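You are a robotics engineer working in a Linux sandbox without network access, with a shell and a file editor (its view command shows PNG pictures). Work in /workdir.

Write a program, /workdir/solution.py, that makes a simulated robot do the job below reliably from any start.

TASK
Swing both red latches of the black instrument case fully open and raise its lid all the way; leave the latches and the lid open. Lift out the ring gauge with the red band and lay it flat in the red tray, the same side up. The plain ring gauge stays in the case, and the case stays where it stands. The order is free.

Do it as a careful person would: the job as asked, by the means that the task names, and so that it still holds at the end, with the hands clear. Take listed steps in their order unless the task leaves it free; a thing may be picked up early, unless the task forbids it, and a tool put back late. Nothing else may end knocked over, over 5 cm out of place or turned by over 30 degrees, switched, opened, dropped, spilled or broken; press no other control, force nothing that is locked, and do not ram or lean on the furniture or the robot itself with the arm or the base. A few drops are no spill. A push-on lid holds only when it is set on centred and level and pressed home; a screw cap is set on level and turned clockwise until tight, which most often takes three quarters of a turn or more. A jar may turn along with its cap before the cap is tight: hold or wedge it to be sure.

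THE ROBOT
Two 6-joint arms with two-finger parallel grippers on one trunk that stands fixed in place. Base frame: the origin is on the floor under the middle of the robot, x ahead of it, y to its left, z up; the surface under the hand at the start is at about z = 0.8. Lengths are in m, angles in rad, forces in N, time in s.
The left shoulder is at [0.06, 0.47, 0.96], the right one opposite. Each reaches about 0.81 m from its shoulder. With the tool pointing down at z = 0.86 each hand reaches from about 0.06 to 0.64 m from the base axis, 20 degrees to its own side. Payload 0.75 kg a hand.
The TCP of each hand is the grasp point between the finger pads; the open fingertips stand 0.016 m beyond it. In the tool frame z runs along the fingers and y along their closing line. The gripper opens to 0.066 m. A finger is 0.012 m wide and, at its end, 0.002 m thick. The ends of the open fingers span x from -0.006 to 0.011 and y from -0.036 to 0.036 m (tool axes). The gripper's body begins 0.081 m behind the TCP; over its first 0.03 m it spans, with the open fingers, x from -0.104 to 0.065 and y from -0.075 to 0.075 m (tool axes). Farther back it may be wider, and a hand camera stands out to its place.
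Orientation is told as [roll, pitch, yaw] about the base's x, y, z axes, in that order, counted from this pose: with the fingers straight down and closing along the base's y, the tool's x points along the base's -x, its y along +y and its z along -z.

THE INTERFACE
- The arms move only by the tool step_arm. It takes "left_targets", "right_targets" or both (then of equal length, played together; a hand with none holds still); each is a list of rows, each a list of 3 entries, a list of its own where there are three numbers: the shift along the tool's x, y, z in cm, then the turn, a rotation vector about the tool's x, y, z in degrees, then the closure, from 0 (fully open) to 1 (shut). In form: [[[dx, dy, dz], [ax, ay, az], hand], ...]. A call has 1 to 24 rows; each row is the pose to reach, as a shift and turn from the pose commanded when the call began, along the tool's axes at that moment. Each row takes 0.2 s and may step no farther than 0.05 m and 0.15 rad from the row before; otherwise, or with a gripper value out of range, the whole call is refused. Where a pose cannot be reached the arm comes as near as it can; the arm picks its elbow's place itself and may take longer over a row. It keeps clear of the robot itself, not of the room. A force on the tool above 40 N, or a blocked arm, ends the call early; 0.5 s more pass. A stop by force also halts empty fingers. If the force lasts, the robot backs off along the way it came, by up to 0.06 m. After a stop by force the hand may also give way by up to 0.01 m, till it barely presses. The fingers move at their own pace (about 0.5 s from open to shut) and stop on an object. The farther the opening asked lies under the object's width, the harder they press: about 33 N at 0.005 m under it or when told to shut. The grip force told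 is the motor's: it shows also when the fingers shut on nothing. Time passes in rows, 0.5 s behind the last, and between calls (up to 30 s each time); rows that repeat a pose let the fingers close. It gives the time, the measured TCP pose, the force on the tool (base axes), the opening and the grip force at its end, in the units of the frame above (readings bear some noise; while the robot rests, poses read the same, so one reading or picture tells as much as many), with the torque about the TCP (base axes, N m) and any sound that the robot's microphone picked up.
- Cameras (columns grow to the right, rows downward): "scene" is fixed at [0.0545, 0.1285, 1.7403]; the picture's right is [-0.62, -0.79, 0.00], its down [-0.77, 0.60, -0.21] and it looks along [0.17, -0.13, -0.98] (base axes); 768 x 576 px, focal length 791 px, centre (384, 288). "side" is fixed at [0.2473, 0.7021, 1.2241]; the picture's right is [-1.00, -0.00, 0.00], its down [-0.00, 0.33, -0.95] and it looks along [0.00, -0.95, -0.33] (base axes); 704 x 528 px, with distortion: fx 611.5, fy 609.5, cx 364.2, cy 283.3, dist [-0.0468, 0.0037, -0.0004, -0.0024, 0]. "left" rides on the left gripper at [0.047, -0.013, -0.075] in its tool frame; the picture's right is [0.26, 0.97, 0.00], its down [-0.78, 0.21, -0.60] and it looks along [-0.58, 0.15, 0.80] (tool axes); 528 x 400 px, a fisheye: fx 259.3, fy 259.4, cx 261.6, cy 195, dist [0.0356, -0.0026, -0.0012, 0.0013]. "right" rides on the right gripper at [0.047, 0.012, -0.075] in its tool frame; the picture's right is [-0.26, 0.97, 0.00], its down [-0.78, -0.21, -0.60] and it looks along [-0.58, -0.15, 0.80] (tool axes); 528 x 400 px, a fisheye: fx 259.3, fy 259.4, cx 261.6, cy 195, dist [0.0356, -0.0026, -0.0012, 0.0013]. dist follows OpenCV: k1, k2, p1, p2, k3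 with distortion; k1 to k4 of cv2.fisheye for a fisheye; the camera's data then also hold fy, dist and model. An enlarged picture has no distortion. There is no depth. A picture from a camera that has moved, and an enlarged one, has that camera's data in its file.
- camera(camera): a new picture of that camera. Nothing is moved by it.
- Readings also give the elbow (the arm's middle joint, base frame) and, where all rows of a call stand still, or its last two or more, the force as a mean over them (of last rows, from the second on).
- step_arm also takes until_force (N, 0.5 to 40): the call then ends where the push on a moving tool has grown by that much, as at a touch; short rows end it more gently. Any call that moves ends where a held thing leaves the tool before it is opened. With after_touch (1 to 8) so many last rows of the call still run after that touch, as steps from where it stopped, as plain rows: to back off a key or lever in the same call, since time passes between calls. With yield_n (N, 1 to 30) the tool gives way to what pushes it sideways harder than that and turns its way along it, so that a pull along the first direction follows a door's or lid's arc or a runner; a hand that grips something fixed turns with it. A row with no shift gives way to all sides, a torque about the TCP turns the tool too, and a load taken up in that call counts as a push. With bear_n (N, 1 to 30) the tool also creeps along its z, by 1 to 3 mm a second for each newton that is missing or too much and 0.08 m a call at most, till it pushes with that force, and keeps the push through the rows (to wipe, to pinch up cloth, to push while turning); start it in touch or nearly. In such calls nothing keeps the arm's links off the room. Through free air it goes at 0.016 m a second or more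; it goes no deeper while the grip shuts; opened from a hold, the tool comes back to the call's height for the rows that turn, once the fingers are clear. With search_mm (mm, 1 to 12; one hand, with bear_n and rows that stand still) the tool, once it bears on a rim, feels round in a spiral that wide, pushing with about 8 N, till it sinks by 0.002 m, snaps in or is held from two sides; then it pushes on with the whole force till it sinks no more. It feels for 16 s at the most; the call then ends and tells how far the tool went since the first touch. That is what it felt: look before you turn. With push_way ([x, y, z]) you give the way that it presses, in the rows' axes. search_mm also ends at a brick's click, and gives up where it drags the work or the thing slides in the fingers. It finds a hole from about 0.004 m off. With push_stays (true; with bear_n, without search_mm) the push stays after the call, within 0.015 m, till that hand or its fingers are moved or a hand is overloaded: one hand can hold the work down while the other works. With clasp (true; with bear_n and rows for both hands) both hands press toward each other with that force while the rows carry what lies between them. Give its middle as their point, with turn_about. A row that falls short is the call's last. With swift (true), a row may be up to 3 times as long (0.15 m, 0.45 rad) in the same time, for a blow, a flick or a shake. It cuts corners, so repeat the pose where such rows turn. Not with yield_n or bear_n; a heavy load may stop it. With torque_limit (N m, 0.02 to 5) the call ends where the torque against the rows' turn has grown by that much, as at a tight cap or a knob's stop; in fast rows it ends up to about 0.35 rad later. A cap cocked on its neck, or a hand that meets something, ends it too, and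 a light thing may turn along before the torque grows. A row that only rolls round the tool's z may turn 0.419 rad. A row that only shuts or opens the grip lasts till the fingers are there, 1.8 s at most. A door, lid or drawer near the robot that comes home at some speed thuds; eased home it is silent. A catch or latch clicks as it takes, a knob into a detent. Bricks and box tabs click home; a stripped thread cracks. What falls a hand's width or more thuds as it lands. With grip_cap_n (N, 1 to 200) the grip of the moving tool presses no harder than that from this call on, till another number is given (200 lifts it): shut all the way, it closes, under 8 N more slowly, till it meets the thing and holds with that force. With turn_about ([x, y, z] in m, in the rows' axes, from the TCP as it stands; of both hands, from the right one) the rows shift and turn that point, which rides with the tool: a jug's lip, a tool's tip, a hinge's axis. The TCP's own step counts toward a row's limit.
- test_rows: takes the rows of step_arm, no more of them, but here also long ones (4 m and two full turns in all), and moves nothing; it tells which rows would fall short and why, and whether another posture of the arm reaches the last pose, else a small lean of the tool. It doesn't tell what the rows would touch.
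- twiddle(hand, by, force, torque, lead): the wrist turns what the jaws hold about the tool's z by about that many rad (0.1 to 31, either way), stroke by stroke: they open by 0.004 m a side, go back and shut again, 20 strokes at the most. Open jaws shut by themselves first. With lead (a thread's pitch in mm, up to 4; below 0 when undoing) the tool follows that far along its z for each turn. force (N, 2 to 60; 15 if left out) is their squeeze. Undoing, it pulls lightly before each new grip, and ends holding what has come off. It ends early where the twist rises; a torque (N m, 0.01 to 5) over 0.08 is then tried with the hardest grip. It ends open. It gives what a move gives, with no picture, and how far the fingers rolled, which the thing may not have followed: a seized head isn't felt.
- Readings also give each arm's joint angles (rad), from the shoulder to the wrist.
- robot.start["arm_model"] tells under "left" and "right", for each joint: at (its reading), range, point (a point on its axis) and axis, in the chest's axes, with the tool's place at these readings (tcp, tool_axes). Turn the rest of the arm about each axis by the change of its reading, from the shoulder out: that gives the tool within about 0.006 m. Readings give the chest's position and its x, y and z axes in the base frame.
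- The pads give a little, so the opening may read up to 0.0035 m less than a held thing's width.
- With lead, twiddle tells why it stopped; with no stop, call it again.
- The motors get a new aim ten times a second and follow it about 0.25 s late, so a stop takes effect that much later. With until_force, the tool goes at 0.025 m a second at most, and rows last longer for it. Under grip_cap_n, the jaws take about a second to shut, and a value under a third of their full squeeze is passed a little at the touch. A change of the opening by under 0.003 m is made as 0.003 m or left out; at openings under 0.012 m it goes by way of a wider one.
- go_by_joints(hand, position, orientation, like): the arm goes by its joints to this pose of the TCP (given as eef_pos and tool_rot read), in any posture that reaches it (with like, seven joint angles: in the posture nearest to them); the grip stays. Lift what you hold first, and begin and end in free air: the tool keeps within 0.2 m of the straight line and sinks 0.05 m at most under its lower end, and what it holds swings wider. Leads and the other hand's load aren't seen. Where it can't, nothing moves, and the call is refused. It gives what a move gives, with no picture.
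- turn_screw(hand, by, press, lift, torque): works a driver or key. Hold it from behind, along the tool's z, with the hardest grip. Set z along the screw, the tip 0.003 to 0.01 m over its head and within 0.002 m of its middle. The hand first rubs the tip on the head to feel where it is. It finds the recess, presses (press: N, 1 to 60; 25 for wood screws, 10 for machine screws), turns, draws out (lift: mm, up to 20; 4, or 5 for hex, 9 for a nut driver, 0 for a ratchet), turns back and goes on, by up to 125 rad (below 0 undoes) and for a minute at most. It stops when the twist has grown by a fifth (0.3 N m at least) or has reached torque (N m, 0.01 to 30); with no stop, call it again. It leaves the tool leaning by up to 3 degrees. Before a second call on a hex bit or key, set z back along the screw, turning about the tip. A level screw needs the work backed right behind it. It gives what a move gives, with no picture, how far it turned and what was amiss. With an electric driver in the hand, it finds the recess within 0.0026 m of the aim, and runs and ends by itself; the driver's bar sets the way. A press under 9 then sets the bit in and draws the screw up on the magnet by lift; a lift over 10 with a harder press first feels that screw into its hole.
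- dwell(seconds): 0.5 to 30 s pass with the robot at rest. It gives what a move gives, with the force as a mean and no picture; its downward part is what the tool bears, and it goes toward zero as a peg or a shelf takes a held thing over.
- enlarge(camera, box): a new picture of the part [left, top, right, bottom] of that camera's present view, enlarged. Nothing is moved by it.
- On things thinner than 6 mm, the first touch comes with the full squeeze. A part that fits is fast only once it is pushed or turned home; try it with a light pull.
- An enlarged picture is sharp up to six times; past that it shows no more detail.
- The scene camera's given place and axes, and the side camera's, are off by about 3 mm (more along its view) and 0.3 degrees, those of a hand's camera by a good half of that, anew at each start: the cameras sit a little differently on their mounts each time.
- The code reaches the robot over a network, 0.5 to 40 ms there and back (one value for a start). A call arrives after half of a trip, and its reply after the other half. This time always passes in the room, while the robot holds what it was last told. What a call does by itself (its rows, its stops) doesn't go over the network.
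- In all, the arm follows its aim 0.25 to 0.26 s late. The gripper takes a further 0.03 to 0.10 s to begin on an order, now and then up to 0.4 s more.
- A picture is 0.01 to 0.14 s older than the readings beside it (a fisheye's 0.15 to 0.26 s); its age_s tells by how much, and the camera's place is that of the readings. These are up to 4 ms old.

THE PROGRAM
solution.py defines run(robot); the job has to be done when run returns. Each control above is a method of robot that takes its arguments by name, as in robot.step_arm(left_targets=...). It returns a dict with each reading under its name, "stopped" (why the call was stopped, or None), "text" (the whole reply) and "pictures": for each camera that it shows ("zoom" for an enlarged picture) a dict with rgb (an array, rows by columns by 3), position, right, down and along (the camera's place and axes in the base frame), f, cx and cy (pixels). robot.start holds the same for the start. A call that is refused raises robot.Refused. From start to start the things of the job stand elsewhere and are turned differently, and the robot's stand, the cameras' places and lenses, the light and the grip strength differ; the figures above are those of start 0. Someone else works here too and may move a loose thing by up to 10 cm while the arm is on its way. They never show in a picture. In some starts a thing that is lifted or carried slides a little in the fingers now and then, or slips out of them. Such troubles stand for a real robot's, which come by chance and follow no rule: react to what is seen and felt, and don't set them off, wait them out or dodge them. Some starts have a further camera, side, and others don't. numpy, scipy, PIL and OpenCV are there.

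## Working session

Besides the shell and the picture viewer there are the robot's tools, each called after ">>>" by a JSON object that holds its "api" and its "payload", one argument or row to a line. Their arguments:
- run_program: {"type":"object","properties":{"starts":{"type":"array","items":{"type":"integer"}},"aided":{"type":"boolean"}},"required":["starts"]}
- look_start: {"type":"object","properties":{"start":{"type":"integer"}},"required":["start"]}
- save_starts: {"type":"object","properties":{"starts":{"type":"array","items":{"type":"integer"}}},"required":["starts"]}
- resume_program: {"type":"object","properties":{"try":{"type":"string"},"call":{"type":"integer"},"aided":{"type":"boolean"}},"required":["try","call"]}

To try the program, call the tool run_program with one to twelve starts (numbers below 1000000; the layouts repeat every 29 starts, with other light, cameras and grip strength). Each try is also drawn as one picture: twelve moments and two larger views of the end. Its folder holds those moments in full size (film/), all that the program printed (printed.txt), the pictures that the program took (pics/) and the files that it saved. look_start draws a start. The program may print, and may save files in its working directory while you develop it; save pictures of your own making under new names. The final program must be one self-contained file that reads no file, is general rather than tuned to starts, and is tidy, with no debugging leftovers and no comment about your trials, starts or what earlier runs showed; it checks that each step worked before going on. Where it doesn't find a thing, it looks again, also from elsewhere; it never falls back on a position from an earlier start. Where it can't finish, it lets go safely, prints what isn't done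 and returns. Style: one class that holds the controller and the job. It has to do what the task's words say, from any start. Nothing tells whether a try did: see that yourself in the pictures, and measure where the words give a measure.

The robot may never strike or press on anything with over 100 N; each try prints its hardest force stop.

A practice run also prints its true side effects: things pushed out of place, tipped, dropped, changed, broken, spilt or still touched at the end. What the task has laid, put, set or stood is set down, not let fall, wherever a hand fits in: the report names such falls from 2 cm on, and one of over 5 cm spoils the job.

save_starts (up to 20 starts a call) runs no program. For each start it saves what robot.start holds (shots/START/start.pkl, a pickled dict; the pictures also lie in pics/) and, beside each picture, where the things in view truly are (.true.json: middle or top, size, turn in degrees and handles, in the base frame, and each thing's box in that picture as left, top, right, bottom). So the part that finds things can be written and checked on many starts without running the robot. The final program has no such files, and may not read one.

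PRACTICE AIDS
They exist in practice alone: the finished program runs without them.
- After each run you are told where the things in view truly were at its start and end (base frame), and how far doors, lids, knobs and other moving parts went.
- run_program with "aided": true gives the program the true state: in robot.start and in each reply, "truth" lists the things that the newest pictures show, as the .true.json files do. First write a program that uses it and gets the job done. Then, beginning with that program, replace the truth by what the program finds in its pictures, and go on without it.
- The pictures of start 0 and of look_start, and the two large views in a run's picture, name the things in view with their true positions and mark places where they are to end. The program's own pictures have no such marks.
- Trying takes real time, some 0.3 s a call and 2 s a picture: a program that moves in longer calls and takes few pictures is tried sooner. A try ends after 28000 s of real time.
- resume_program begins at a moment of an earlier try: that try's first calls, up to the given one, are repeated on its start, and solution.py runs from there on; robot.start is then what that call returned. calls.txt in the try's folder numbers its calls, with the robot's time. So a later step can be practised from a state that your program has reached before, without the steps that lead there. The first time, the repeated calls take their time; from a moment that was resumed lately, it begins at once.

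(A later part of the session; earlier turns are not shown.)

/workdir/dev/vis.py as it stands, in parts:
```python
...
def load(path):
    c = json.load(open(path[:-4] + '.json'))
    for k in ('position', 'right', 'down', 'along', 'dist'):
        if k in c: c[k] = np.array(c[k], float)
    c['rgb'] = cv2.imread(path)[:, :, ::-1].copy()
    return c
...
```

>>> {"api": "run_program", "payload": {
  "starts": [56,57,58,59,60,61]
}}

```text
start 56: the program ran to its end; ended at 178 s after 122 calls; force stops 0; side effects: none; picture: runs/028_start56/film.png
truly, at the start (base frame, m): left case latch middle [0.391, 0.001, 0.836], turned to 0.0 degrees (shut 0.0, open 80.0); right case latch middle [0.391, -0.183, 0.836], turned to 0.0 degrees (shut 0.0, open 80.0); instrument case lid middle [0.49, -0.091, 0.85], turned to -0.0 degrees (shut 0.0, open 100.0); red-banded ring gauge middle [0.49, -0.141, 0.814], turned -88.0 degrees; scrap tray middle [0.503, -0.334, 0.812], turned 135.0 degrees; notched impact bar middle [0.45, 0.445, 0.809], turned -89.0 degrees; notched impact bar middle [0.49, 0.445, 0.809], turned -92.0 degrees; cooling bath power switch middle [0.605, 0.51, 0.865], turned to -0.0 degrees (shut 0.0, open 70.0); plain impact blank middle [0.45, 0.355, 0.809], turned -86.0 degrees; steel specimen tray middle [0.49, 0.4, 0.808], turned -90.0 degrees; notched impact bar middle [0.53, 0.445, 0.809], turned -94.0 degrees; plain impact blank middle [0.49, 0.355, 0.809], turned -87.0 degrees; cooling bath temperature dial middle [0.605, 0.6, 0.865], turned to -0.0 degrees (shut 0.0, open 120.0); plain impact blank middle [0.53, 0.355, 0.809], turned -88.0 degrees; instrument case middle [0.483, -0.091, 0.818], turned -90.0 degrees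; specimen tongs middle [0.495, 0.694, 0.815], turned -90.0 degrees
truly, at the end (base frame, m): left case latch middle [0.38, 0.019, 0.817], turned to 80.0 degrees (shut 0.0, open 80.0); right case latch middle [0.36, -0.164, 0.817], turned to 80.0 degrees (shut 0.0, open 80.0); instrument case lid middle [0.6, -0.098, 0.923], turned to 100.0 degrees (shut 0.0, open 100.0); red-banded ring gauge middle [0.504, -0.334, 0.813], turned -118.0 degrees; scrap tray middle [0.503, -0.334, 0.812], turned 135.0 degrees; notched impact bar middle [0.45, 0.445, 0.809], turned -89.0 degrees; plain impact blank middle [0.45, 0.355, 0.809], turned -86.0 degrees; notched impact bar middle [0.49, 0.445, 0.809], turned -92.0 degrees; steel specimen tray middle [0.49, 0.4, 0.808], turned -90.0 degrees; plain impact blank middle [0.49, 0.355, 0.809], turned -87.0 degrees; notched impact bar middle [0.53, 0.445, 0.809], turned -94.0 degrees; plain impact blank middle [0.53, 0.355, 0.809], turned -88.0 degrees; test order middle [0.51, -0.55, 0.8], its own corners [[0.398, -0.487, 0.801], [0.413, -0.635, 0.8], [0.622, -0.613, 0.8], [0.607, -0.465, 0.8]], 100% lying open; projector focus dial middle [0.585, -0.33, 0.86], turned to -0.0 degrees (shut 0.0, open 200.0)
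truly, parts that move: left case latch turns from 0 (shut) to 80 (open) degrees: 0 at the start, 0 to 80 on the way, 80 at the end; right case latch turns from 0 (shut) to 80 (open) degrees: 0 at the start, 0 to 80 on the way, 80 at the end; instrument case lid turns from 0 (shut) to 100 (open) degrees: -0 at the start, -0 to 100 on the way, 100 at the end; cooling bath power switch turns from 0 (shut) to 70 (open) degrees: -0 at the start, -0 to -0 on the way, -0 at the end; cooling bath temperature dial turns from 0 (shut) to 120 (open) degrees: -0 at the start, -0 to -0 on the way, -0 at the end; projector lamp switch turns from 0 (shut) to 70 (open) degrees: -0 at the start, -0 to -0 on the way, -0 at the end; projector focus dial turns from 0 (shut) to 200 (open) degrees: -0 at the start, -0 to -0 on the way, -0 at the end; middle window bench drawer slides from 0 (shut) to 380 (open) mm: 0 at the start, 0 to 0 on the way, 0 at the end
The job is done.

start 57: the program ran to its end; ended at 187 s after 131 calls; force stops 0; side effects: none; picture: runs/028_start57/film.png
truly, at the start (base frame, m): left case latch middle [0.291, 0.061, 0.836], turned to 0.0 degrees (shut 0.0, open 80.0); right case latch middle [0.291, -0.123, 0.836], turned to 0.0 degrees (shut 0.0, open 80.0); instrument case lid middle [0.39, -0.031, 0.85], turned to -0.0 degrees (shut 0.0, open 100.0); red-banded ring gauge middle [0.39, -0.081, 0.814], turned -88.0 degrees; scrap tray middle [0.412, -0.332, 0.812], turned 160.0 degrees; cooling bath power switch middle [0.505, 0.56, 0.865], turned to -0.0 degrees (shut 0.0, open 70.0); notched impact bar middle [0.39, 0.495, 0.809], turned -92.0 degrees; notched impact bar middle [0.43, 0.495, 0.809], turned -94.0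 degrees; notched impact bar middle [0.35, 0.495, 0.809], turned -89.0 degrees; steel specimen tray middle [0.39, 0.45, 0.808], turned -90.0 degrees; plain impact blank middle [0.39, 0.405, 0.809], turned -87.0 degrees; plain impact blank middle [0.43, 0.405, 0.809], turned -88.0 degrees; plain impact blank middle [0.35, 0.405, 0.809], turned -86.0 degrees; notching machine clamp lever middle [0.64, 0.285, 1.023], turned to 0.0 degrees (shut 0.0, open 70.0); cooling bath temperature dial middle [0.505, 0.65, 0.865], turned to -0.0 degrees (shut 0.0, open 120.0); projector lamp switch middle [0.485, -0.2, 0.86], turned to -0.0 degrees (shut 0.0, open 70.0)
truly, at the end (base frame, m): left case latch middle [0.285, 0.057, 0.817], turned to 80.0 degrees (shut 0.0, open 80.0); right case latch middle [0.285, -0.127, 0.817], turned to 80.0 degrees (shut 0.0, open 80.0); instrument case lid middle [0.517, -0.035, 0.923], turned to 100.0 degrees (shut 0.0, open 100.0); red-banded ring gauge middle [0.408, -0.332, 0.813], turned -115.0 degrees; scrap tray middle [0.411, -0.333, 0.812], turned 159.0 degrees; plain impact blank middle [0.35, 0.405, 0.809], turned -86.0 degrees; notched impact bar middle [0.35, 0.495, 0.809], turned -89.0 degrees; plain impact blank middle [0.39, 0.405, 0.809], turned -87.0 degrees; steel specimen tray middle [0.39, 0.45, 0.808], turned -90.0 degrees; notched impact bar middle [0.39, 0.495, 0.809], turned -92.0 degrees; plain impact blank middle [0.43, 0.405, 0.809], turned -88.0 degrees; notched impact bar middle [0.43, 0.495, 0.809], turned -94.0 degrees; test order middle [0.41, -0.5, 0.8], its own corners [[0.298, -0.437, 0.801], [0.313, -0.585, 0.8], [0.522, -0.563, 0.8], [0.507, -0.415, 0.8]], 100% lying open; projector focus dial middle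 [0.485, -0.28, 0.86], turned to -0.0 degrees (shut 0.0, open 200.0); cooling bath power switch middle [0.505, 0.56, 0.865], turned to -0.0 degrees (shut 0.0, open 70.0); projector lamp switch middle [0.485, -0.2, 0.86], turned to -0.0 degrees (shut 0.0, open 70.0)
truly, parts that move: left case latch turns from 0 (shut) to 80 (open) degrees: 0 at the start, 0 to 80 on the way, 80 at the end; right case latch turns from 0 (shut) to 80 (open) degrees: 0 at the start, 0 to 80 on the way, 80 at the end; instrument case lid turns from 0 (shut) to 100 (open) degrees: -0 at the start, -0 to 100 on the way, 100 at the end; cooling bath power switch turns from 0 (shut) to 70 (open) degrees: -0 at the start, -0 to -0 on the way, -0 at the end; notching machine clamp lever turns from 0 (shut) to 70 (open) degrees: 0 at the start, 0 to 0 on the way, 0 at the end; cooling bath temperature dial turns from 0 (shut) to 120 (open) degrees: -0 at the start, -0 to -0 on the way, -0 at the end; projector lamp switch turns from 0 (shut) to 70 (open) degrees: -0 at the start, -0 to -0 on the way, -0 at the end; projector focus dial turns from 0 (shut) to 200 (open) degrees: -0 at the start, -0 to -0 on the way, -0 at the end
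The job is done.

start 58: the program ran to its end; ended at 190 s after 125 calls; force stops 0; side effects: none; picture: runs/028_start58/film.png
truly, at the start (base frame, m): left case latch middle [0.291, 0.204, 0.836], turned to 0.0 degrees (shut 0.0, open 80.0); right case latch middle [0.291, 0.02, 0.836], turned to 0.0 degrees (shut 0.0, open 80.0); instrument case lid middle [0.39, 0.112, 0.85], turned to -0.0 degrees (shut 0.0, open 100.0); scrap tray middle [0.379, -0.199, 0.812], turned -120.0 degrees; instrument case middle [0.383, 0.112, 0.818], turned -90.0 degrees; notching machine clamp lever middle [0.64, 0.285, 1.023], turned to 0.0 degrees (shut 0.0, open 70.0); plain impact blank middle [0.35, 0.405, 0.809], turned -86.0 degrees; test order middle [0.41, -0.5, 0.8], its own corners [[0.298, -0.437, 0.801], [0.313, -0.585, 0.8], [0.522, -0.563, 0.8], [0.507, -0.415, 0.8]], 100% lying open; plain impact blank middle [0.39, 0.405, 0.809], turned -87.0 degrees; plain impact blank middle [0.43, 0.405, 0.809], turned -88.0 degrees; projector focus dial middle [0.485, -0.28, 0.86], turned to -0.0 degrees (shut 0.0, open 200.0); notching ram middle [0.693, 0.23, 1.163], slid to 0.0 (shut 0.0, open 0.12); projector stage wheel middle [0.59, -0.519, 0.871], turned to 0.0 degrees (shut -360.0, open 360.0); steel specimen tray middle [0.39, 0.45, 0.808], turned -90.0 degrees; notched impact bar middle [0.35, 0.495, 0.809], turned -89.0 degrees; notching machine wheel middle [0.66, 0.104, 0.923], turned to 0.0 degrees (shut 0.0, open 720.0)
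truly, at the end (base frame, m): left case latch middle [0.283, 0.201, 0.817], turned to 80.0 degrees (shut 0.0, open 80.0); right case latch middle [0.284, 0.017, 0.817], turned to 80.0 degrees (shut 0.0, open 80.0); instrument case lid middle [0.516, 0.11, 0.923], turned to 100.0 degrees (shut 0.0, open 100.0); red-banded ring gauge middle [0.375, -0.206, 0.813], turned -106.0 degrees; scrap tray middle [0.378, -0.2, 0.812], turned -121.0 degrees; plain impact blank middle [0.35, 0.405, 0.809], turned -86.0 degrees; notched impact bar middle [0.35, 0.495, 0.809], turned -89.0 degrees; plain impact blank middle [0.39, 0.405, 0.809], turned -87.0 degrees; steel specimen tray middle [0.39, 0.45, 0.808], turned -90.0 degrees; notched impact bar middle [0.39, 0.495, 0.809], turned -92.0 degrees; plain impact blank middle [0.43, 0.405, 0.809], turned -88.0 degrees; test order middle [0.41, -0.5, 0.8], its own corners [[0.298, -0.437, 0.801], [0.313, -0.585, 0.8], [0.522, -0.563, 0.8], [0.507, -0.415, 0.8]], 100% lying open; notched impact bar middle [0.43, 0.495, 0.809], turned -94.0 degrees; projector focus dial middle [0.485, -0.28, 0.86], turned to -0.0 degrees (shut 0.0, open 200.0); cooling bath power switch middle [0.505, 0.56, 0.865], turned to -0.0 degrees (shut 0.0, open 70.0); projector lamp switch middle [0.485, -0.2, 0.86], turned to -0.0 degrees (shut 0.0, open 70.0)
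truly, parts that move: left case latch turns from 0 (shut) to 80 (open) degrees: 0 at the start, 0 to 80 on the way, 80 at the end; right case latch turns from 0 (shut) to 80 (open) degrees: 0 at the start, 0 to 80 on the way, 80 at the end; instrument case lid turns from 0 (shut) to 100 (open) degrees: -0 at the start, -0 to 100 on the way, 100 at the end; notching machine clamp lever turns from 0 (shut) to 70 (open) degrees: 0 at the start, 0 to 0 on the way, 0 at the end; projector focus dial turns from 0 (shut) to 200 (open) degrees: -0 at the start, -0 to -0 on the way, -0 at the end; notching ram slides from 0 (shut) to 120 (open) mm: 0 at the start, 0 to 0 on the way, 0 at the end; projector stage wheel turns from -360 (shut) to 360 (open) degrees: 0 at the start, 0 to 0 on the way, 0 at the end; notching machine wheel turns from 0 (shut) to 720 (open) degrees: 0 at the start, 0 to 0 on the way, 0 at the end
The job is done.

start 59: the program ran to its end; ended at 234 s after 157 calls; force stops 0; side effects: none; picture: runs/028_start59/film.png
truly, at the start (base frame, m): left case latch middle [0.391, 0.209, 0.836], turned to 0.0 degrees (shut 0.0, open 80.0); right case latch middle [0.391, 0.025, 0.836], turned to 0.0 degrees (shut 0.0, open 80.0); instrument case lid middle [0.49, 0.117, 0.85], turned to -0.0 degrees (shut 0.0, open 100.0); scrap tray middle [0.412, -0.207, 0.812], turned 92.0 degrees; instrument case middle [0.483, 0.117, 0.818], turned -90.0 degrees; plain impact blank middle [0.45, 0.405, 0.809], turned -86.0 degrees; test order middle [0.51, -0.5, 0.8], its own corners [[0.398, -0.437, 0.801], [0.413, -0.585, 0.8], [0.622, -0.563, 0.8], [0.607, -0.415, 0.8]], 100% lying open; plain impact blank middle [0.49, 0.405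, 0.809], turned -87.0 degrees; plain impact blank middle [0.53, 0.405, 0.809], turned -88.0 degrees
truly, at the end (base frame, m): left case latch middle [0.385, 0.213, 0.817], turned to 80.0 degrees (shut 0.0, open 80.0); right case latch middle [0.384, 0.029, 0.817], turned to 80.0 degrees (shut 0.0, open 80.0); instrument case lid middle [0.616, 0.119, 0.923], turned to 100.0 degrees (shut 0.0, open 100.0); red-banded ring gauge middle [0.407, -0.208, 0.813], turned -104.0 degrees; scrap tray middle [0.411, -0.208, 0.812], turned 93.0 degrees; plain impact blank middle [0.45, 0.405, 0.809], turned -86.0 degrees; notched impact bar middle [0.45, 0.495, 0.809], turned -89.0 degrees; plain impact blank middle [0.49, 0.405, 0.809], turned -87.0 degrees; steel specimen tray middle [0.49, 0.45, 0.808], turned -90.0 degrees; notched impact bar middle [0.49, 0.495, 0.809], turned -92.0 degrees; test order middle [0.51, -0.5, 0.8], its own corners [[0.398, -0.437, 0.801], [0.413, -0.585, 0.8], [0.622, -0.563, 0.8], [0.607, -0.415, 0.8]], 100% lying open; plain impact blank middle [0.53, 0.405, 0.809], turned -88.0 degrees; notched impact bar middle [0.53, 0.495, 0.809], turned -94.0 degrees
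truly, parts that move: left case latch turns from 0 (shut) to 80 (open) degrees: 0 at the start, 0 to 80 on the way, 80 at the end; right case latch turns from 0 (shut) to 80 (open) degrees: 0 at the start, 0 to 80 on the way, 80 at the end; instrument case lid turns from 0 (shut) to 100 (open) degrees: -0 at the start, -0 to 100 on the way, 100 at the end; projector lamp switch turns from 0 (shut) to 70 (open) degrees: -0 at the start, -0 to -0 on the way, -0 at the end; projector focus dial turns from 0 (shut) to 200 (open) degrees: -0 at the start, -0 to -0 on the way, -0 at the end; middle window bench drawer slides from 0 (shut) to 380 (open) mm: 0 at the start, 0 to 0 on the way, 0 at the end; notching machine wheel turns from 0 (shut) to 720 (open) degrees: 0 at the start, 0 to 0 on the way, 0 at the end; right window bench top drawer slides from 0 (shut) to 380 (open) mm: 0 at the start, 0 to 0 on the way, 0 at the end
The job is done.

start 60: the program ran to its end; ended at 201 s after 137 calls; force stops 0; side effects: none; picture: runs/028_start60/film.png
truly, at the start (base frame, m): left case latch middle [0.341, 0.207, 0.836], turned to 0.0 degrees (shut 0.0, open 80.0); right case latch middle [0.341, 0.023, 0.836], turned to 0.0 degrees (shut 0.0, open 80.0); instrument case lid middle [0.44, 0.115, 0.85], turned to -0.0 degrees (shut 0.0, open 100.0); scrap tray middle [0.447, -0.165, 0.812], turned -34.0 degrees; instrument case middle [0.433, 0.115, 0.818], turned -90.0 degrees; test order middle [0.46, -0.45, 0.8], its own corners [[0.348, -0.387, 0.801], [0.363, -0.535, 0.8], [0.572, -0.513, 0.8], [0.557, -0.365, 0.8]], 100% lying open; plain impact blank middle [0.4, 0.455, 0.809], turned -86.0 degrees; notching machine clamp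 lever middle [0.69, 0.335, 1.023], turned to 0.0 degrees (shut 0.0, open 70.0); plain impact blank middle [0.44, 0.455, 0.809], turned -87.0 degrees; projector stage wheel middle [0.64, -0.469, 0.871], turned to 0.0 degrees (shut -360.0, open 360.0); projector focus dial middle [0.535, -0.23, 0.86], turned to -0.0 degrees (shut 0.0, open 200.0)
truly, at the end (base frame, m): left case latch middle [0.331, 0.199, 0.817], turned to 80.0 degrees (shut 0.0, open 80.0); right case latch middle [0.337, 0.015, 0.817], turned to 80.0 degrees (shut 0.0, open 80.0); instrument case lid middle [0.566, 0.115, 0.923], turned to 100.0 degrees (shut 0.0, open 100.0); red-banded ring gauge middle [0.445, -0.17, 0.813], turned -117.0 degrees; scrap tray middle [0.447, -0.166, 0.812], turned -34.0 degrees; plain impact blank middle [0.4, 0.455, 0.809], turned -86.0 degrees; plain impact blank middle [0.44, 0.455, 0.809], turned -87.0 degrees; steel specimen tray middle [0.44, 0.5, 0.808], turned -90.0 degrees; test order middle [0.46, -0.45, 0.8], its own corners [[0.348, -0.387, 0.801], [0.363, -0.535, 0.8], [0.572, -0.513, 0.8], [0.557, -0.365, 0.8]], 100% lying open; plain impact blank middle [0.48, 0.455, 0.809], turned -88.0 degrees; notched impact bar middle [0.48, 0.545, 0.809], turned -94.0 degrees; projector focus dial middle [0.535, -0.23, 0.86], turned to -0.0 degrees (shut 0.0, open 200.0)
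truly, parts that move: left case latch turns from 0 (shut) to 80 (open) degrees: 0 at the start, 0 to 80 on the way, 80 at the end; right case latch turns from 0 (shut) to 80 (open) degrees: 0 at the start, 0 to 80 on the way, 80 at the end; instrument case lid turns from 0 (shut) to 100 (open) degrees: -0 at the start, -0 to 100 on the way, 100 at the end; notching machine clamp lever turns from 0 (shut) to 70 (open) degrees: 0 at the start, 0 to 0 on the way, 0 at the end; projector stage wheel turns from -360 (shut) to 360 (open) degrees: 0 at the start, 0 to 0 on the way, 0 at the end; projector focus dial turns from 0 (shut) to 200 (open) degrees: -0 at the start, -0 to -0 on the way, -0 at the end; projector lamp switch turns from 0 (shut) to 70 (open) degrees: -0 at the start, -0 to -0 on the way, -0 at the end; projector stage slides from -10 (shut) to 10 (open) mm: 0 at the start, 0 to 0 on the way, 0 at the end
The job is done.

start 61: the program ran to its end; ended at 201 s after 140 calls; force stops 0; side effects: none; picture: runs/028_start61/film.png
truly, at the start (base frame, m): left case latch middle [0.341, 0.057, 0.836], turned to 0.0 degrees (shut 0.0, open 80.0); right case latch middle [0.341, -0.127, 0.836], turned to 0.0 degrees (shut 0.0, open 80.0); instrument case lid middle [0.44, -0.035, 0.85], turned to -0.0 degrees (shut 0.0, open 100.0); red-banded ring gauge middle [0.44, -0.085, 0.814], turned -88.0 degrees; scrap tray middle [0.458, -0.276, 0.812], turned 87.0 degrees; instrument case middle [0.433, -0.035, 0.818], turned -90.0 degrees; projector lamp switch middle [0.535, -0.2, 0.86], turned to -0.0 degrees (shut 0.0, open 70.0); projector focus dial middle [0.535, -0.28, 0.86], turned to -0.0 degrees (shut 0.0, open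 200.0)
truly, at the end (base frame, m): left case latch middle [0.336, 0.057, 0.817], turned to 80.0 degrees (shut 0.0, open 80.0); right case latch middle [0.335, -0.127, 0.817], turned to 80.0 degrees (shut 0.0, open 80.0); instrument case lid middle [0.567, -0.037, 0.923], turned to 100.0 degrees (shut 0.0, open 100.0); red-banded ring gauge middle [0.454, -0.276, 0.813], turned -106.0 degrees; scrap tray middle [0.458, -0.276, 0.812], turned 87.0 degrees; plain impact blank middle [0.4, 0.405, 0.809], turned -86.0 degrees; notched impact bar middle [0.4, 0.495, 0.809], turned -89.0 degrees; plain impact blank middle [0.44, 0.405, 0.809], turned -87.0 degrees; steel specimen tray middle [0.44, 0.45, 0.808], turned -90.0 degrees; notched impact bar middle [0.44, 0.495, 0.809], turned -92.0 degrees; plain impact blank middle [0.48, 0.405, 0.809], turned -88.0 degrees; notched impact bar middle [0.48, 0.495, 0.809], turned -94.0 degrees; test order middle [0.46, -0.5, 0.8], its own corners [[0.348, -0.437, 0.801], [0.363, -0.585, 0.8], [0.572, -0.563, 0.8], [0.557, -0.415, 0.8]], 100% lying open; projector focus dial middle [0.535, -0.28, 0.86], turned to -0.0 degrees (shut 0.0, open 200.0); cooling bath power switch middle [0.555, 0.56, 0.865], turned to -0.0 degrees (shut 0.0, open 70.0)
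truly, parts that move: left case latch turns from 0 (shut) to 80 (open) degrees: 0 at the start, 0 to 80 on the way, 80 at the end; right case latch turns from 0 (shut) to 80 (open) degrees: 0 at the start, 0 to 80 on the way, 80 at the end; instrument case lid turns from 0 (shut) to 100 (open) degrees: -0 at the start, -0 to 100 on the way, 100 at the end; projector lamp switch turns from 0 (shut) to 70 (open) degrees: -0 at the start, -0 to -0 on the way, -0 at the end; projector focus dial turns from 0 (shut) to 200 (open) degrees: -0 at the start, -0 to -0 on the way, -0 at the end; cooling bath power switch turns from 0 (shut) to 70 (open) degrees: -0 at the start, -0 to -0 on the way, -0 at the end; middle window bench drawer slides from 0 (shut) to 380 (open) mm: 0 at the start, 0 to 0 on the way, 0 at the end; notching clamp jaw slides from 0 (shut) to 13 (open) mm: 0 at the start, 0 to 0 on the way, 0 at the end
The job is done.
```

View /workdir/runs/028_start59/film.png

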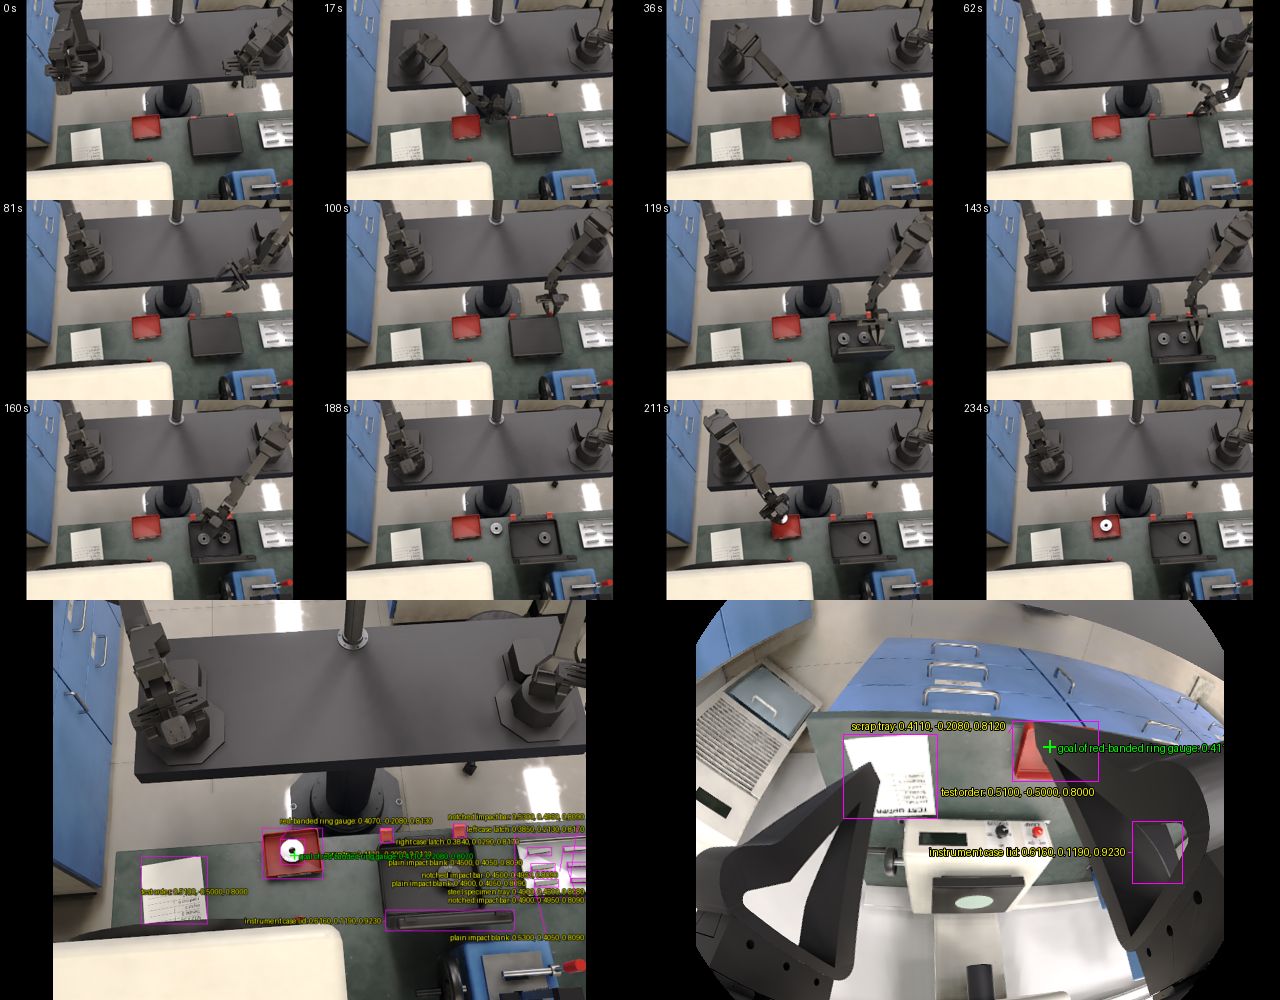

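```bash
cd /workdir && cp solution.py dev/old/final_v7.py; for s in 44 48 55; do echo == $s; awk '/DROP/{f=1} f' runs/027_start$s/dev.txt | grep -v '   \.' | cut -c1-230 | head -24; done
```

```text
== 44
124 DROP -3 [ 0.39441645 -0.10167604]
124 deliver_ring right -> None  | L80(6,-2,0) R80(5,-2,0) lid100.0 ring[0.392,-0.086,0.835]t55
129 fit_tray -> [0.384,-0.201,43.952] (0.980,0.890)[[0.388,-0.207,0.812],-136.0] | L80(6,-2,0) R80(5,-2,0) lid100.0 ring[0.392,-0.086,0.835]t55
129 shows_disc -> False 0.0 | L80(6,-2,0) R80(5,-2,0) lid100.0 ring[0.392,-0.086,0.835]t55
133 shows_disc -> False 0.0 | L80(6,-2,0) R80(5,-2,0) lid100.0 ring[0.392,-0.086,0.835]t55
136 fit_ring -> None (0.450,90,(1.500,3.200,0.500,8.400,-3.900)) | L80(6,-2,0) R80(5,-2,0) lid100.0 ring[0.392,-0.086,0.835]t55
142 fit_ring -> None (0.390,80,(-15.000,40.000,35.800,6.900,38.400)) | L80(6,-2,0) R80(5,-2,0) lid100.0 ring[0.392,-0.086,0.835]t55
148 fit_ring -> None (0.190,40,(-24.400,-2.100,40.000,-40.000,6.000)) | L80(6,-2,0) R80(5,-2,0) lid100.0 ring[0.392,-0.086,0.835]t55
152 fit_ring -> None (1.000,70,(-36.300,-40.000,29.300,-40.000,-5.700)) | L80(6,-2,0) R80(5,-2,0) lid100.0 ring[0.392,-0.086,0.835]t55
156 fit_ring -> None (0.990,30,(-17.200,-23.600,8.500,-11.500,-18.500)) | L80(6,-2,0) R80(5,-2,0) lid100.0 ring[0.392,-0.086,0.835]t55
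160 fit_ring -> None (0.290,40,(-26.100,12.600,12.100,-8.600,-38.700)) | L80(6,-2,0) R80(5,-2,0) lid100.0 ring[0.392,-0.086,0.835]t55
166 fit_ring -> None (0.380,70,(5.200,13.500,1.400,-6.800,3.700)) | L80(6,-2,0) R80(5,-2,0) lid100.0 ring[0.392,-0.086,0.835]t55
171 fit_ring -> None (0.260,40,(-20.400,15.900,40.000,-40.000,10.100)) | L80(6,-2,0) R80(5,-2,0) lid100.0 ring[0.392,-0.086,0.835]t55
175 fit_ring -> None (1.000,70,(-40.000,-13.000,27.700,-40.000,-15.200)) | L80(6,-2,0) R80(5,-2,0) lid100.0 ring[0.392,-0.086,0.835]t55
178 fit_ring -> None (1.000,50,(-17.100,6.500,14.700,-37.600,40.000)) | L80(6,-2,0) R80(5,-2,0) lid100.0 ring[0.392,-0.086,0.835]t55
182 fit_ring -> None (0.880,30,(5.700,-15.900,0.500,-7.500,3.600)) | L80(6,-2,0) R80(5,-2,0) lid100.0 ring[0.392,-0.086,0.835]t55
188 fit_ring -> None (0.000,0,(-11.300,40.000,21.900,-27.200,40.000)) | L80(6,-2,0) R80(5,-2,0) lid100.0 ring[0.392,-0.086,0.835]t55
193 fit_ring -> None (1.000,60,(-25.800,-14.200,4.200,-34.900,-4.600)) | L80(6,-2,0) R80(5,-2,0) lid100.0 ring[0.392,-0.086,0.835]t55
197 fit_ring -> ([393.5,-73.4,827.4],[-15.6,642.8,765.9]) (0.850,100,(-2.000,-40.000,13.400,-40.000,-1.200)) | L80(6,-2,0) R80(5,-2,0) lid100.0 ring[0.392,-0.086,0.835]t55
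197 choose_grasp -> (right,30,45,(0.006,0.018),[0.384,-0.201,43.952])  | L80(6,-2,0) R80(5,-2,0) lid100.0 ring[0.392,-0.086,0.835]t55
201 fit_ring -> None (0.570,90,(15.300,-40.000,14.000,-1.800,-10.700)) | L80(6,-2,0) R80(5,-2,0) lid100.0 ring[0.392,-0.086,0.835]t55
205 fit_ring -> None (1.000,60,(-22.100,-20.500,6.300,-40.000,-4.400)) | L80(6,-2,0) R80(5,-2,0) lid100.0 ring[0.392,-0.086,0.835]t55
209 fit_ring -> None (0.770,80,(8.200,-40.000,-10.900,-4.300,-40.000)) | L80(6,-2,0) R80(5,-2,0) lid100.0 ring[0.392,-0.086,0.835]t55
209 take_ring right -> False  | L80(6,-2,0) R80(5,-2,0) lid100.0 ring[0.392,-0.086,0.835]t55
== 48
125 DROP 17 [ 0.48834392 -0.10886321]
125 deliver_ring right -> None  | L80(8,4,0) R80(4,4,0) lid100.0 ring[0.476,-0.114,0.829]t54
130 fit_tray -> [0.457,-0.289,-48.547] (0.990,0.930)[[0.46,-0.285,0.812],132.0] | L80(8,4,0) R80(4,4,0) lid100.0 ring[0.476,-0.114,0.829]t54
130 shows_disc -> False 0.0 | L80(8,4,0) R80(4,4,0) lid100.0 ring[0.476,-0.114,0.829]t54
134 fit_ring -> ([493.0,-112.4,822.6],[223.7,-642.8,732.7]) (0.790,130,(-7.600,-0.800,8.600,40.000,17.000)) | L80(8,4,0) R80(4,4,0) lid100.0 ring[0.476,-0.114,0.829]t54
134 choose_grasp -> (right,35,60,(0.022,0.012),[0.457,-0.289,-48.547])  | L80(8,4,0) R80(4,4,0) lid100.0 ring[0.476,-0.114,0.829]t54
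136 STOPPED stopped in row 2 (right hand): the force on the tool passed its limit at 40 N (the readings are from after the stop); the commanded pose is now the measured one
137 joints right [0.47, 0.67, 0.0, 1.34, 0.67, 1.13, -1.55] [0.468, 0.67, 0.0, 1.337, 0.672, 1.129, -1.55] None
139 fit_ring -> None 0 | L80(8,4,0) R80(4,4,0) lid100.0 ring[0.476,-0.114,0.829]t54
143 fit_ring -> None (0.720,40,(-11.700,-22.400,2.300,-2.700,-8.900)) | L80(8,4,0) R80(4,4,0) lid100.0 ring[0.476,-0.114,0.829]t54
147 fit_ring -> None (0.330,90,(8.900,-17.200,-12.000,-11.300,-27.800)) | L80(8,4,0) R80(4,4,0) lid100.0 ring[0.476,-0.114,0.829]t54
147 take_ring right -> False  | L80(8,4,0) R80(4,4,0) lid100.0 ring[0.476,-0.114,0.829]t54
152 fit_ring -> None (0.930,30,(-0.800,-6.700,5.000,-6.800,-7.900)) | L80(8,4,0) R80(4,4,0) lid100.0 ring[0.476,-0.114,0.829]t54
158 fit_ring -> None (0.010,0,(-10.000,16.600,2.200,8.500,-7.300)) | L80(8,4,0) R80(4,4,0) lid100.0 ring[0.476,-0.114,0.829]t54
164 fit_ring -> None (0.370,90,(4.500,0.200,-40.000,-40.000,21.400)) | L80(8,4,0) R80(4,4,0) lid100.0 ring[0.476,-0.114,0.829]t54
168 fit_ring -> None (0.340,40,(16.600,18.900,-37.500,28.800,-40.000)) | L80(8,4,0) R80(4,4,0) lid100.0 ring[0.476,-0.114,0.829]t54
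171 fit_ring -> None (0.560,50,(-16.000,-10.500,6.500,-1.000,-12.600)) | L80(8,4,0) R80(4,4,0) lid100.0 ring[0.476,-0.114,0.829]t54
175 fit_ring -> ([497.0,-119.5,824.4],[69.5,-642.8,762.9]) (0.980,100,(-7.300,11.600,10.400,40.000,5.200)) | L80(8,4,0) R80(4,4,0) lid100.0 ring[0.476,-0.114,0.829]t54
175 choose_grasp -> (right,30,60,(0.022,0.012),[0.457,-0.289,-48.547])  | L80(8,4,0) R80(4,4,0) lid100.0 ring[0.476,-0.114,0.829]t54
176 STOPPED stopped in row 19 (right hand): the force on the tool passed its limit at 40 N (the readings are from after the stop); the commanded pose is now the measured one
177 joints right [0.48, 0.65, 0.0, 1.31, 0.55, 1.14, -1.4] [0.478, 0.651, 0.0, 1.309, 0.553, 1.147, -1.389] None
179 fit_ring -> None (0.700,60,(-36.300,40.000,-2.400,19.500,-1.100)) | L80(8,4,0) R80(4,4,0) lid100.0 ring[0.476,-0.114,0.829]t54
183 fit_ring -> ([513.9,-66.0,805.4],[493.5,640.7,588.1]) (0.800,120,(-10.500,-24.800,-8.600,-39.800,40.000)) | L80(8,4,0) R80(4,4,0) lid100.0 ring[0.476,-0.114,0.829]t54
187 fit_ring -> None (1.000,50,(8.000,9.900,12.800,3.300,-9.600)) | L80(8,5,0) R80(5,5,0) lid100.0 ring[0.476,-0.12,0.845]t0
== 55
116 DROP 1 [ 0.44819038 -0.04315523]
116 deliver_ring right -> None  | L80(6,-1,0) R80(6,-1,0) lid100.0 ring[0.447,-0.069,0.83]t90
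121 fit_tray -> [0.448,-0.28,-20.875] (0.980,0.960)[[0.454,-0.28,0.812],-21.0] | L80(6,-1,0) R80(6,-1,0) lid100.0 ring[0.447,-0.069,0.83]t90
121 shows_disc -> False 0.0 | L80(6,-1,0) R80(6,-1,0) lid100.0 ring[0.447,-0.069,0.83]t90
125 fit_ring -> None (0.920,50,(-40.000,-17.600,29.100,-40.000,-10.800)) | L80(6,-1,0) R80(6,-1,0) lid100.0 ring[0.447,-0.069,0.83]t90
131 fit_ring -> None (1.000,30,(-23.500,39.900,10.400,-19.800,-11.400)) | L80(6,-1,0) R80(6,-1,0) lid100.0 ring[0.447,-0.069,0.83]t90
137 fit_ring -> None (0.600,40,(-1.700,-29.300,40.000,8.900,40.000)) | L80(6,-1,0) R80(6,-1,0) lid100.0 ring[0.447,-0.069,0.83]t90
141 fit_ring -> None (0.110,20,(-2.400,-0.200,5.300,-4.500,-31.400)) | L80(6,-1,0) R80(6,-1,0) lid100.0 ring[0.447,-0.069,0.83]t90
145 fit_ring -> None (0.700,70,(-23.000,-17.700,40.000,30.200,40.000)) | L80(6,-1,0) R80(6,-1,0) lid100.0 ring[0.447,-0.069,0.83]t90
149 fit_ring -> None (0.990,30,(-40.000,12.200,18.500,40.000,-23.200)) | L80(6,-1,0) R80(6,-1,0) lid100.0 ring[0.447,-0.069,0.83]t90
155 fit_ring -> ([465.0,-148.9,810.1],[124.0,-642.8,755.9]) (0.880,110,(15.200,40.000,-3.900,40.000,9.300)) | L80(6,-1,0) R80(6,-1,0) lid100.0 ring[0.447,-0.069,0.83]t90
155 choose_grasp -> (right,30,60,(0.022,0.012),[0.448,-0.28,-20.875])  | L80(6,-1,0) R80(6,-1,0) lid100.0 ring[0.447,-0.069,0.83]t90
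161 fit_ring -> None (0.820,60,(-11.900,-39.700,9.100,-9.900,5.000)) | L80(6,-1,0) R80(6,-1,0) lid100.0 ring[0.447,-0.069,0.83]t90
165 fit_ring -> None (0.560,110,(-21.900,-26.600,1.000,-19.900,39.800)) | L80(6,-1,0) R80(6,-1,0) lid100.0 ring[0.447,-0.069,0.83]t90
169 fit_ring -> None (0.900,50,(-19.200,-40.000,27.800,-6.400,40.000)) | L80(6,-1,0) R80(6,-1,0) lid100.0 ring[0.447,-0.069,0.83]t90
169 take_ring right -> False  | L80(6,-1,0) R80(6,-1,0) lid100.0 ring[0.447,-0.069,0.83]t90
174 fit_ring -> None (0.480,70,(-0.600,1.000,-0.100,-13.700,33.600)) | L80(6,-1,0) R80(6,-1,0) lid100.0 ring[0.447,-0.069,0.83]t90
180 fit_ring -> None (0.880,50,(15.600,15.400,-1.300,29.400,-23.400)) | L80(6,-1,0) R80(6,-1,0) lid100.0 ring[0.447,-0.069,0.83]t90
185 fit_ring -> None (0.950,40,(-40.000,-14.300,21.100,-40.000,-7.600)) | L80(6,-1,0) R80(6,-1,0) lid100.0 ring[0.447,-0.069,0.83]t90
188 fit_ring -> None (0.080,10,(-2.400,-2.700,6.700,-4.700,-31.600)) | L80(6,-1,0) R80(6,-1,0) lid100.0 ring[0.447,-0.069,0.83]t90
192 fit_ring -> None (0.190,70,(5.000,6.100,-7.400,0.200,19.800)) | L80(6,-1,0) R80(6,-1,0) lid100.0 ring[0.447,-0.069,0.83]t90
196 fit_ring -> None (0.820,50,(-38.600,20.400,13.200,-14.400,36.900)) | L80(6,-1,0) R80(6,-1,0) lid100.0 ring[0.447,-0.069,0.83]t90
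202 fit_ring -> None (0.500,100,(34.800,38.100,20.600,28.400,-21.700)) | L80(6,-1,0) R80(6,-1,0) lid100.0 ring[0.447,-0.069,0.83]t90
208 fit_ring -> None (0.750,60,(-34.400,16.600,40.000,40.000,-36.800)) | L80(6,-1,0) R80(6,-1,0) lid100.0 ring[0.447,-0.069,0.83]t90
```

```bash
cd /workdir && cat dev/kept.py dev/t_ring4.py; python3 - <<'E'
import pickle,numpy as np,cv2
ims=[]
for s,idx in ((44,None),(48,None),(55,None)):
    K=[k for k in pickle.load(open(f'runs/027_start{s}/kept.pkl','rb')) if k['name']=='fit_ring' and k['T']['red-banded ring gauge'].get('tilt',0)>20]
    print(s,len(K),[k['n'] for k in K[:14]], K[0]['T']['red-banded ring gauge'])
    for k in K[:5]:
        ims.append(cv2.resize(k['args'][0]['rgb'],(300,300)))
rows=[np.hstack(ims[i:i+5]) for i in range(0,15,5)]
cv2.imwrite('/tmp/v.png',np.vstack(rows)[...,::-1])
E
```

```text
"""kept.py out names cols maxn runs... : contact sheet of the kept views"""
import pickle,sys,cv2,numpy as np
out,names,cols,sl=sys.argv[1],sys.argv[2].split(','),int(sys.argv[3]),sys.argv[4]
ims=[]
for run in sys.argv[5:]:
    ks=[k for k in pickle.load(open(f'runs/{run}/kept.pkl','rb')) if k['name'] in names and k['args'][0]['position'][2]<1.5]
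    for k in eval(f'ks[{sl}]'):
        im=k['args'][0]['rgb']; h=int(360*im.shape[0]/im.shape[1]); c=np.zeros((360,360,3),np.uint8); c[:h]=cv2.resize(im,(360,h),interpolation=cv2.INTER_AREA)
        cv2.putText(c,f"{run[4:]} {k['n']} {k['name'][4:]} {'ok' if k['result'] is not None else 'None'}",(3,14),0,0.5,(255,255,0),1); ims.append(c)
while len(ims)%cols: ims.append(ims[0]*0)
cv2.imwrite(out,np.vstack([np.hstack(ims[i:i+cols]) for i in range(0,len(ims),cols)])[...,::-1])
import pickle,sys,glob,numpy as np,cv2,time
sys.path.insert(0,'dev')
from job import *
class R: pass
r=R(); r.start=pickle.load(open('shots/0/start.pkl','rb')); j=CaseJob(r)
n=ok=0; D=[]; tries=[]; f=j.fit_band; cnt=[0]
def g(*a): cnt[0]+=1; return f(*a)
j.fit_band=g
for run in sys.argv[1:]:
    for k in pickle.load(open(run+'/kept.pkl','rb')):
        if k['name']!='fit_ring' or 'red-banded ring gauge' not in k['T']: continue
        j.__dict__.update(k['state']); v=k['args'][0]; cnt[0]=0; res=j.fit_ring(v); n+=1; true=np.array(k['T']['red-banded ring gauge']['centre'])
        if res is not None: ok+=1; tries.append(cnt[0])
        if (res is None)!=(k['result'] is None): print(run[5:],k['n'],'now',None if res is None else ((res[0]-true)*1000).round(0))
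        elif res is not None:
            D.append(np.linalg.norm(res[0]-k['result'][0])*1000)
            if np.linalg.norm(res[0]-true)>0.02: print(run[5:],k['n'],'far',((res[0]-true)*1000).round(0))
print(n,ok,np.bincount(tries),np.sort(D)[-5:].round(1))
44 153 [136, 142, 148, 152, 156, 160, 166, 171, 175, 178, 182, 188, 193, 197] {'name': 'red-banded ring gauge', 'centre': [0.392, -0.086, 0.835], 'size': [0.06, 0.06, 0.018], 'yaw': -93.0, 'tilt': 55, 'foot_top_z': [0.804, 0.865]}
48 62 [134, 139, 143, 147, 152, 158, 164, 168, 171, 175, 179, 183, 191, 195] {'name': 'red-banded ring gauge', 'centre': [0.476, -0.114, 0.829], 'size': [0.06, 0.06, 0.018], 'yaw': -108.0, 'tilt': 54, 'foot_top_z': [0.796, 0.863]}
55 94 [125, 131, 137, 141, 145, 149, 155, 161, 165, 169, 174, 180, 185, 188] {'name': 'red-banded ring gauge', 'centre': [0.447, -0.069, 0.83], 'size': [0.06, 0.06, 0.018], 'yaw': 180.0, 'tilt': 90, 'foot_top_z': [0.793, 0.867]}
```

View /tmp/v.png

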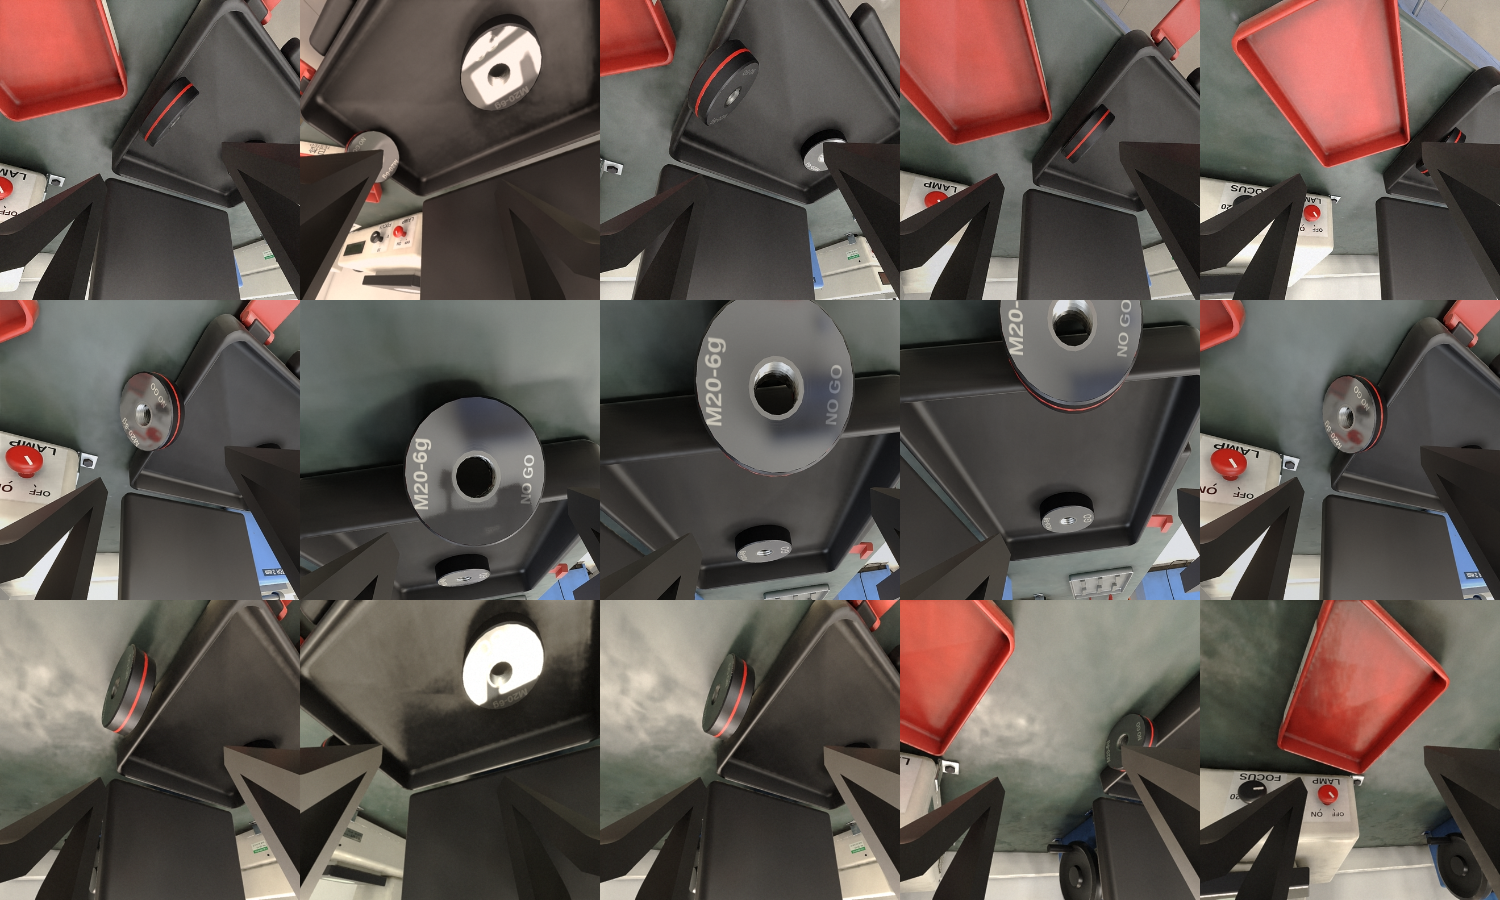

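```bash
cd /workdir && cat > dev/t_slide.py <<'E'
import pickle,glob,sys,numpy as np
from scipy.spatial.transform import Rotation as Rot
for run in sorted(sum((glob.glob(a) for a in sys.argv[1:]),[])):
    try: L=pickle.load(open(run+'/log.pkl','rb'))
    except Exception: continue
    out=[]; cur=[]
    for e in L:
        if e['name']!='step_arm': continue
        h='left' if 'left_targets' in e['kw'] else 'right'; r=e['r']; t=e['T'].get('red-banded ring gauge')
        hold=0.054<r[h+'_width']<0.062 and e['kw'][h+'_targets'][-1][2]==1.0
        if hold and t:
            R=Rot.from_euler('xyz',r[h+'_tool_rot']).as_matrix()@np.diag([-1,1,-1])
            cur.append((*(R.T@(np.array(t['centre'])-r[h+'_eef_pos'])*1000),t.get('tilt',0),t['centre'][2]*1000))
        elif cur:
            c=np.array(cur); d=c[:,:3]-c[0,:3]; k=np.argmax(np.linalg.norm(d,axis=1))
            out.append(f"[{h[0]}{len(c)} d{d[k].round().astype(int).tolist()} t{c[:,3].max():.0f} top{c[:,4].max():.0f}{' LOST' if r['stopped'] else ''}]".replace(', ',',')); cur=[]
    print(run[5:].replace('start',''),*out)
E
python3 dev/t_slide.py 'runs/02[3-6]_*'
```

```text
023_1 [l7 d[1,0,0] t2 top857] [r9 d[2,-2,1] t1 top861]
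023_10 [r9 d[1,-1,1] t2 top864]
023_12 [r9 d[1,0,-1] t1 top865]
023_13 [r9 d[0,-3,3] t1 top861]
023_14 [l7 d[0,-1,1] t1 top857] [r8 d[0,1,0] t1 top861]
023_2 [r8 d[3,-2,1] t1 top861]
023_20 [r8 d[-1,2,1] t1 top862]
023_4 [l7 d[0,-1,0] t1 top857] [r9 d[0,1,1] t2 top862]
023_5 [r14 d[-1,-1,-3] t1 top865] [r13 d[-2,-1,-3] t2 top865] [r13 d[-1,0,-4] t1 top867] [r14 d[-2,1,-3] t2 top865] [r13 d[-2,-1,-3] t1 top864] [r14 d[-2,-1,-3] t2 top865] [r13 d[-1,2,-4] t1 top866] [r13 d[-2,-2,-3] t2 top867] [r13 d[-2,0,-4] t1 top865] [r13 d[-2,0,-4] t1 top865]
023_6 [r9 d[-1,2,1] t1 top862]
023_7 [r10 d[2,-4,-1] t1 top861]
023_9 [r9 d[3,2,0] t1 top861]
024_10 [r10 d[0,-1,1] t1 top864]
024_15 [r9 d[1,0,0] t1 top864]
024_16 [r1 d[0,0,0] t0 top814 LOST] [r1 d[0,0,0] t0 top814 LOST] [r7 d[-1,3,1] t1 top858]
024_17 [l8 d[-1,3,2] t1 top856]
024_18 [r9 d[2,5,-4] t1 top862]
024_21 [l7 d[2,2,0] t1 top857] [r9 d[-1,-1,-3] t1 top864]
024_22 [r10 d[1,-2,0] t1 top860]
024_23 [r9 d[3,-2,-1] t2 top865]
024_24 [r9 d[0,3,-1] t2 top865]
024_26 [r10 d[3,-2,-1] t1 top863]
024_28 [r9 d[1,-2,-1] t2 top863]
024_5 [r7 d[-1,1,-4] t1 top864]
025_21 [l6 d[2,1,1] t1 top858] [r7 d[0,-3,-1] t1 top860]
025_29 [r8 d[2,-1,1] t1 top860] [r13 d[4,5,1] t2 top869] [r16 d[3,4,0] t2 top894]
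025_33 [l6 d[-1,-1,1] t1 top856] [r7 d[0,0,1] t1 top856]
025_34 [r1 d[0,0,0] t0 top814 LOST] [r7 d[1,3,-2] t3 top858]
025_38 [r9 d[2,-4,0] t1 top859]
025_39 [r1 d[0,0,0] t0 top814 LOST] [r9 d[1,1,-1] t1 top863]
025_40 [r8 d[-1,-1,-1] t1 top857]
025_43 [l6 d[0,-1,2] t0 top857] [r7 d[0,0,1] t0 top858]
025_47 [r8 d[3,-2,-1] t1 top859]
025_49 [r7 d[0,1,1] t1 top859]
025_53 [r8 d[-1,2,-1] t1 top861]
025_54 [r8 d[2,-2,-1] t4 top861]
026_29 [r1 d[0,0,0] t0 top814 LOST] [r7 d[3,-3,0] t1 top859]
026_30 [l6 d[0,-1,1] t2 top857] [r7 d[1,-1,-1] t1 top859]
026_31 [r7 d[3,1,2] t1 top858]
026_32 [r7 d[0,0,-1] t1 top860]
026_34 [r7 d[-1,1,-4] t2 top862]
026_35 [r7 d[-2,3,1] t1 top858]
026_36 [r8 d[1,-3,-2] t1 top862]
026_37 [l8 d[0,-3,1] t0 top858]
026_39 [r9 d[2,1,0] t3 top860]
026_41 [r3 d[-1,0,0] t1 top856 LOST] [r9 d[0,-1,0] t1 top862]
```

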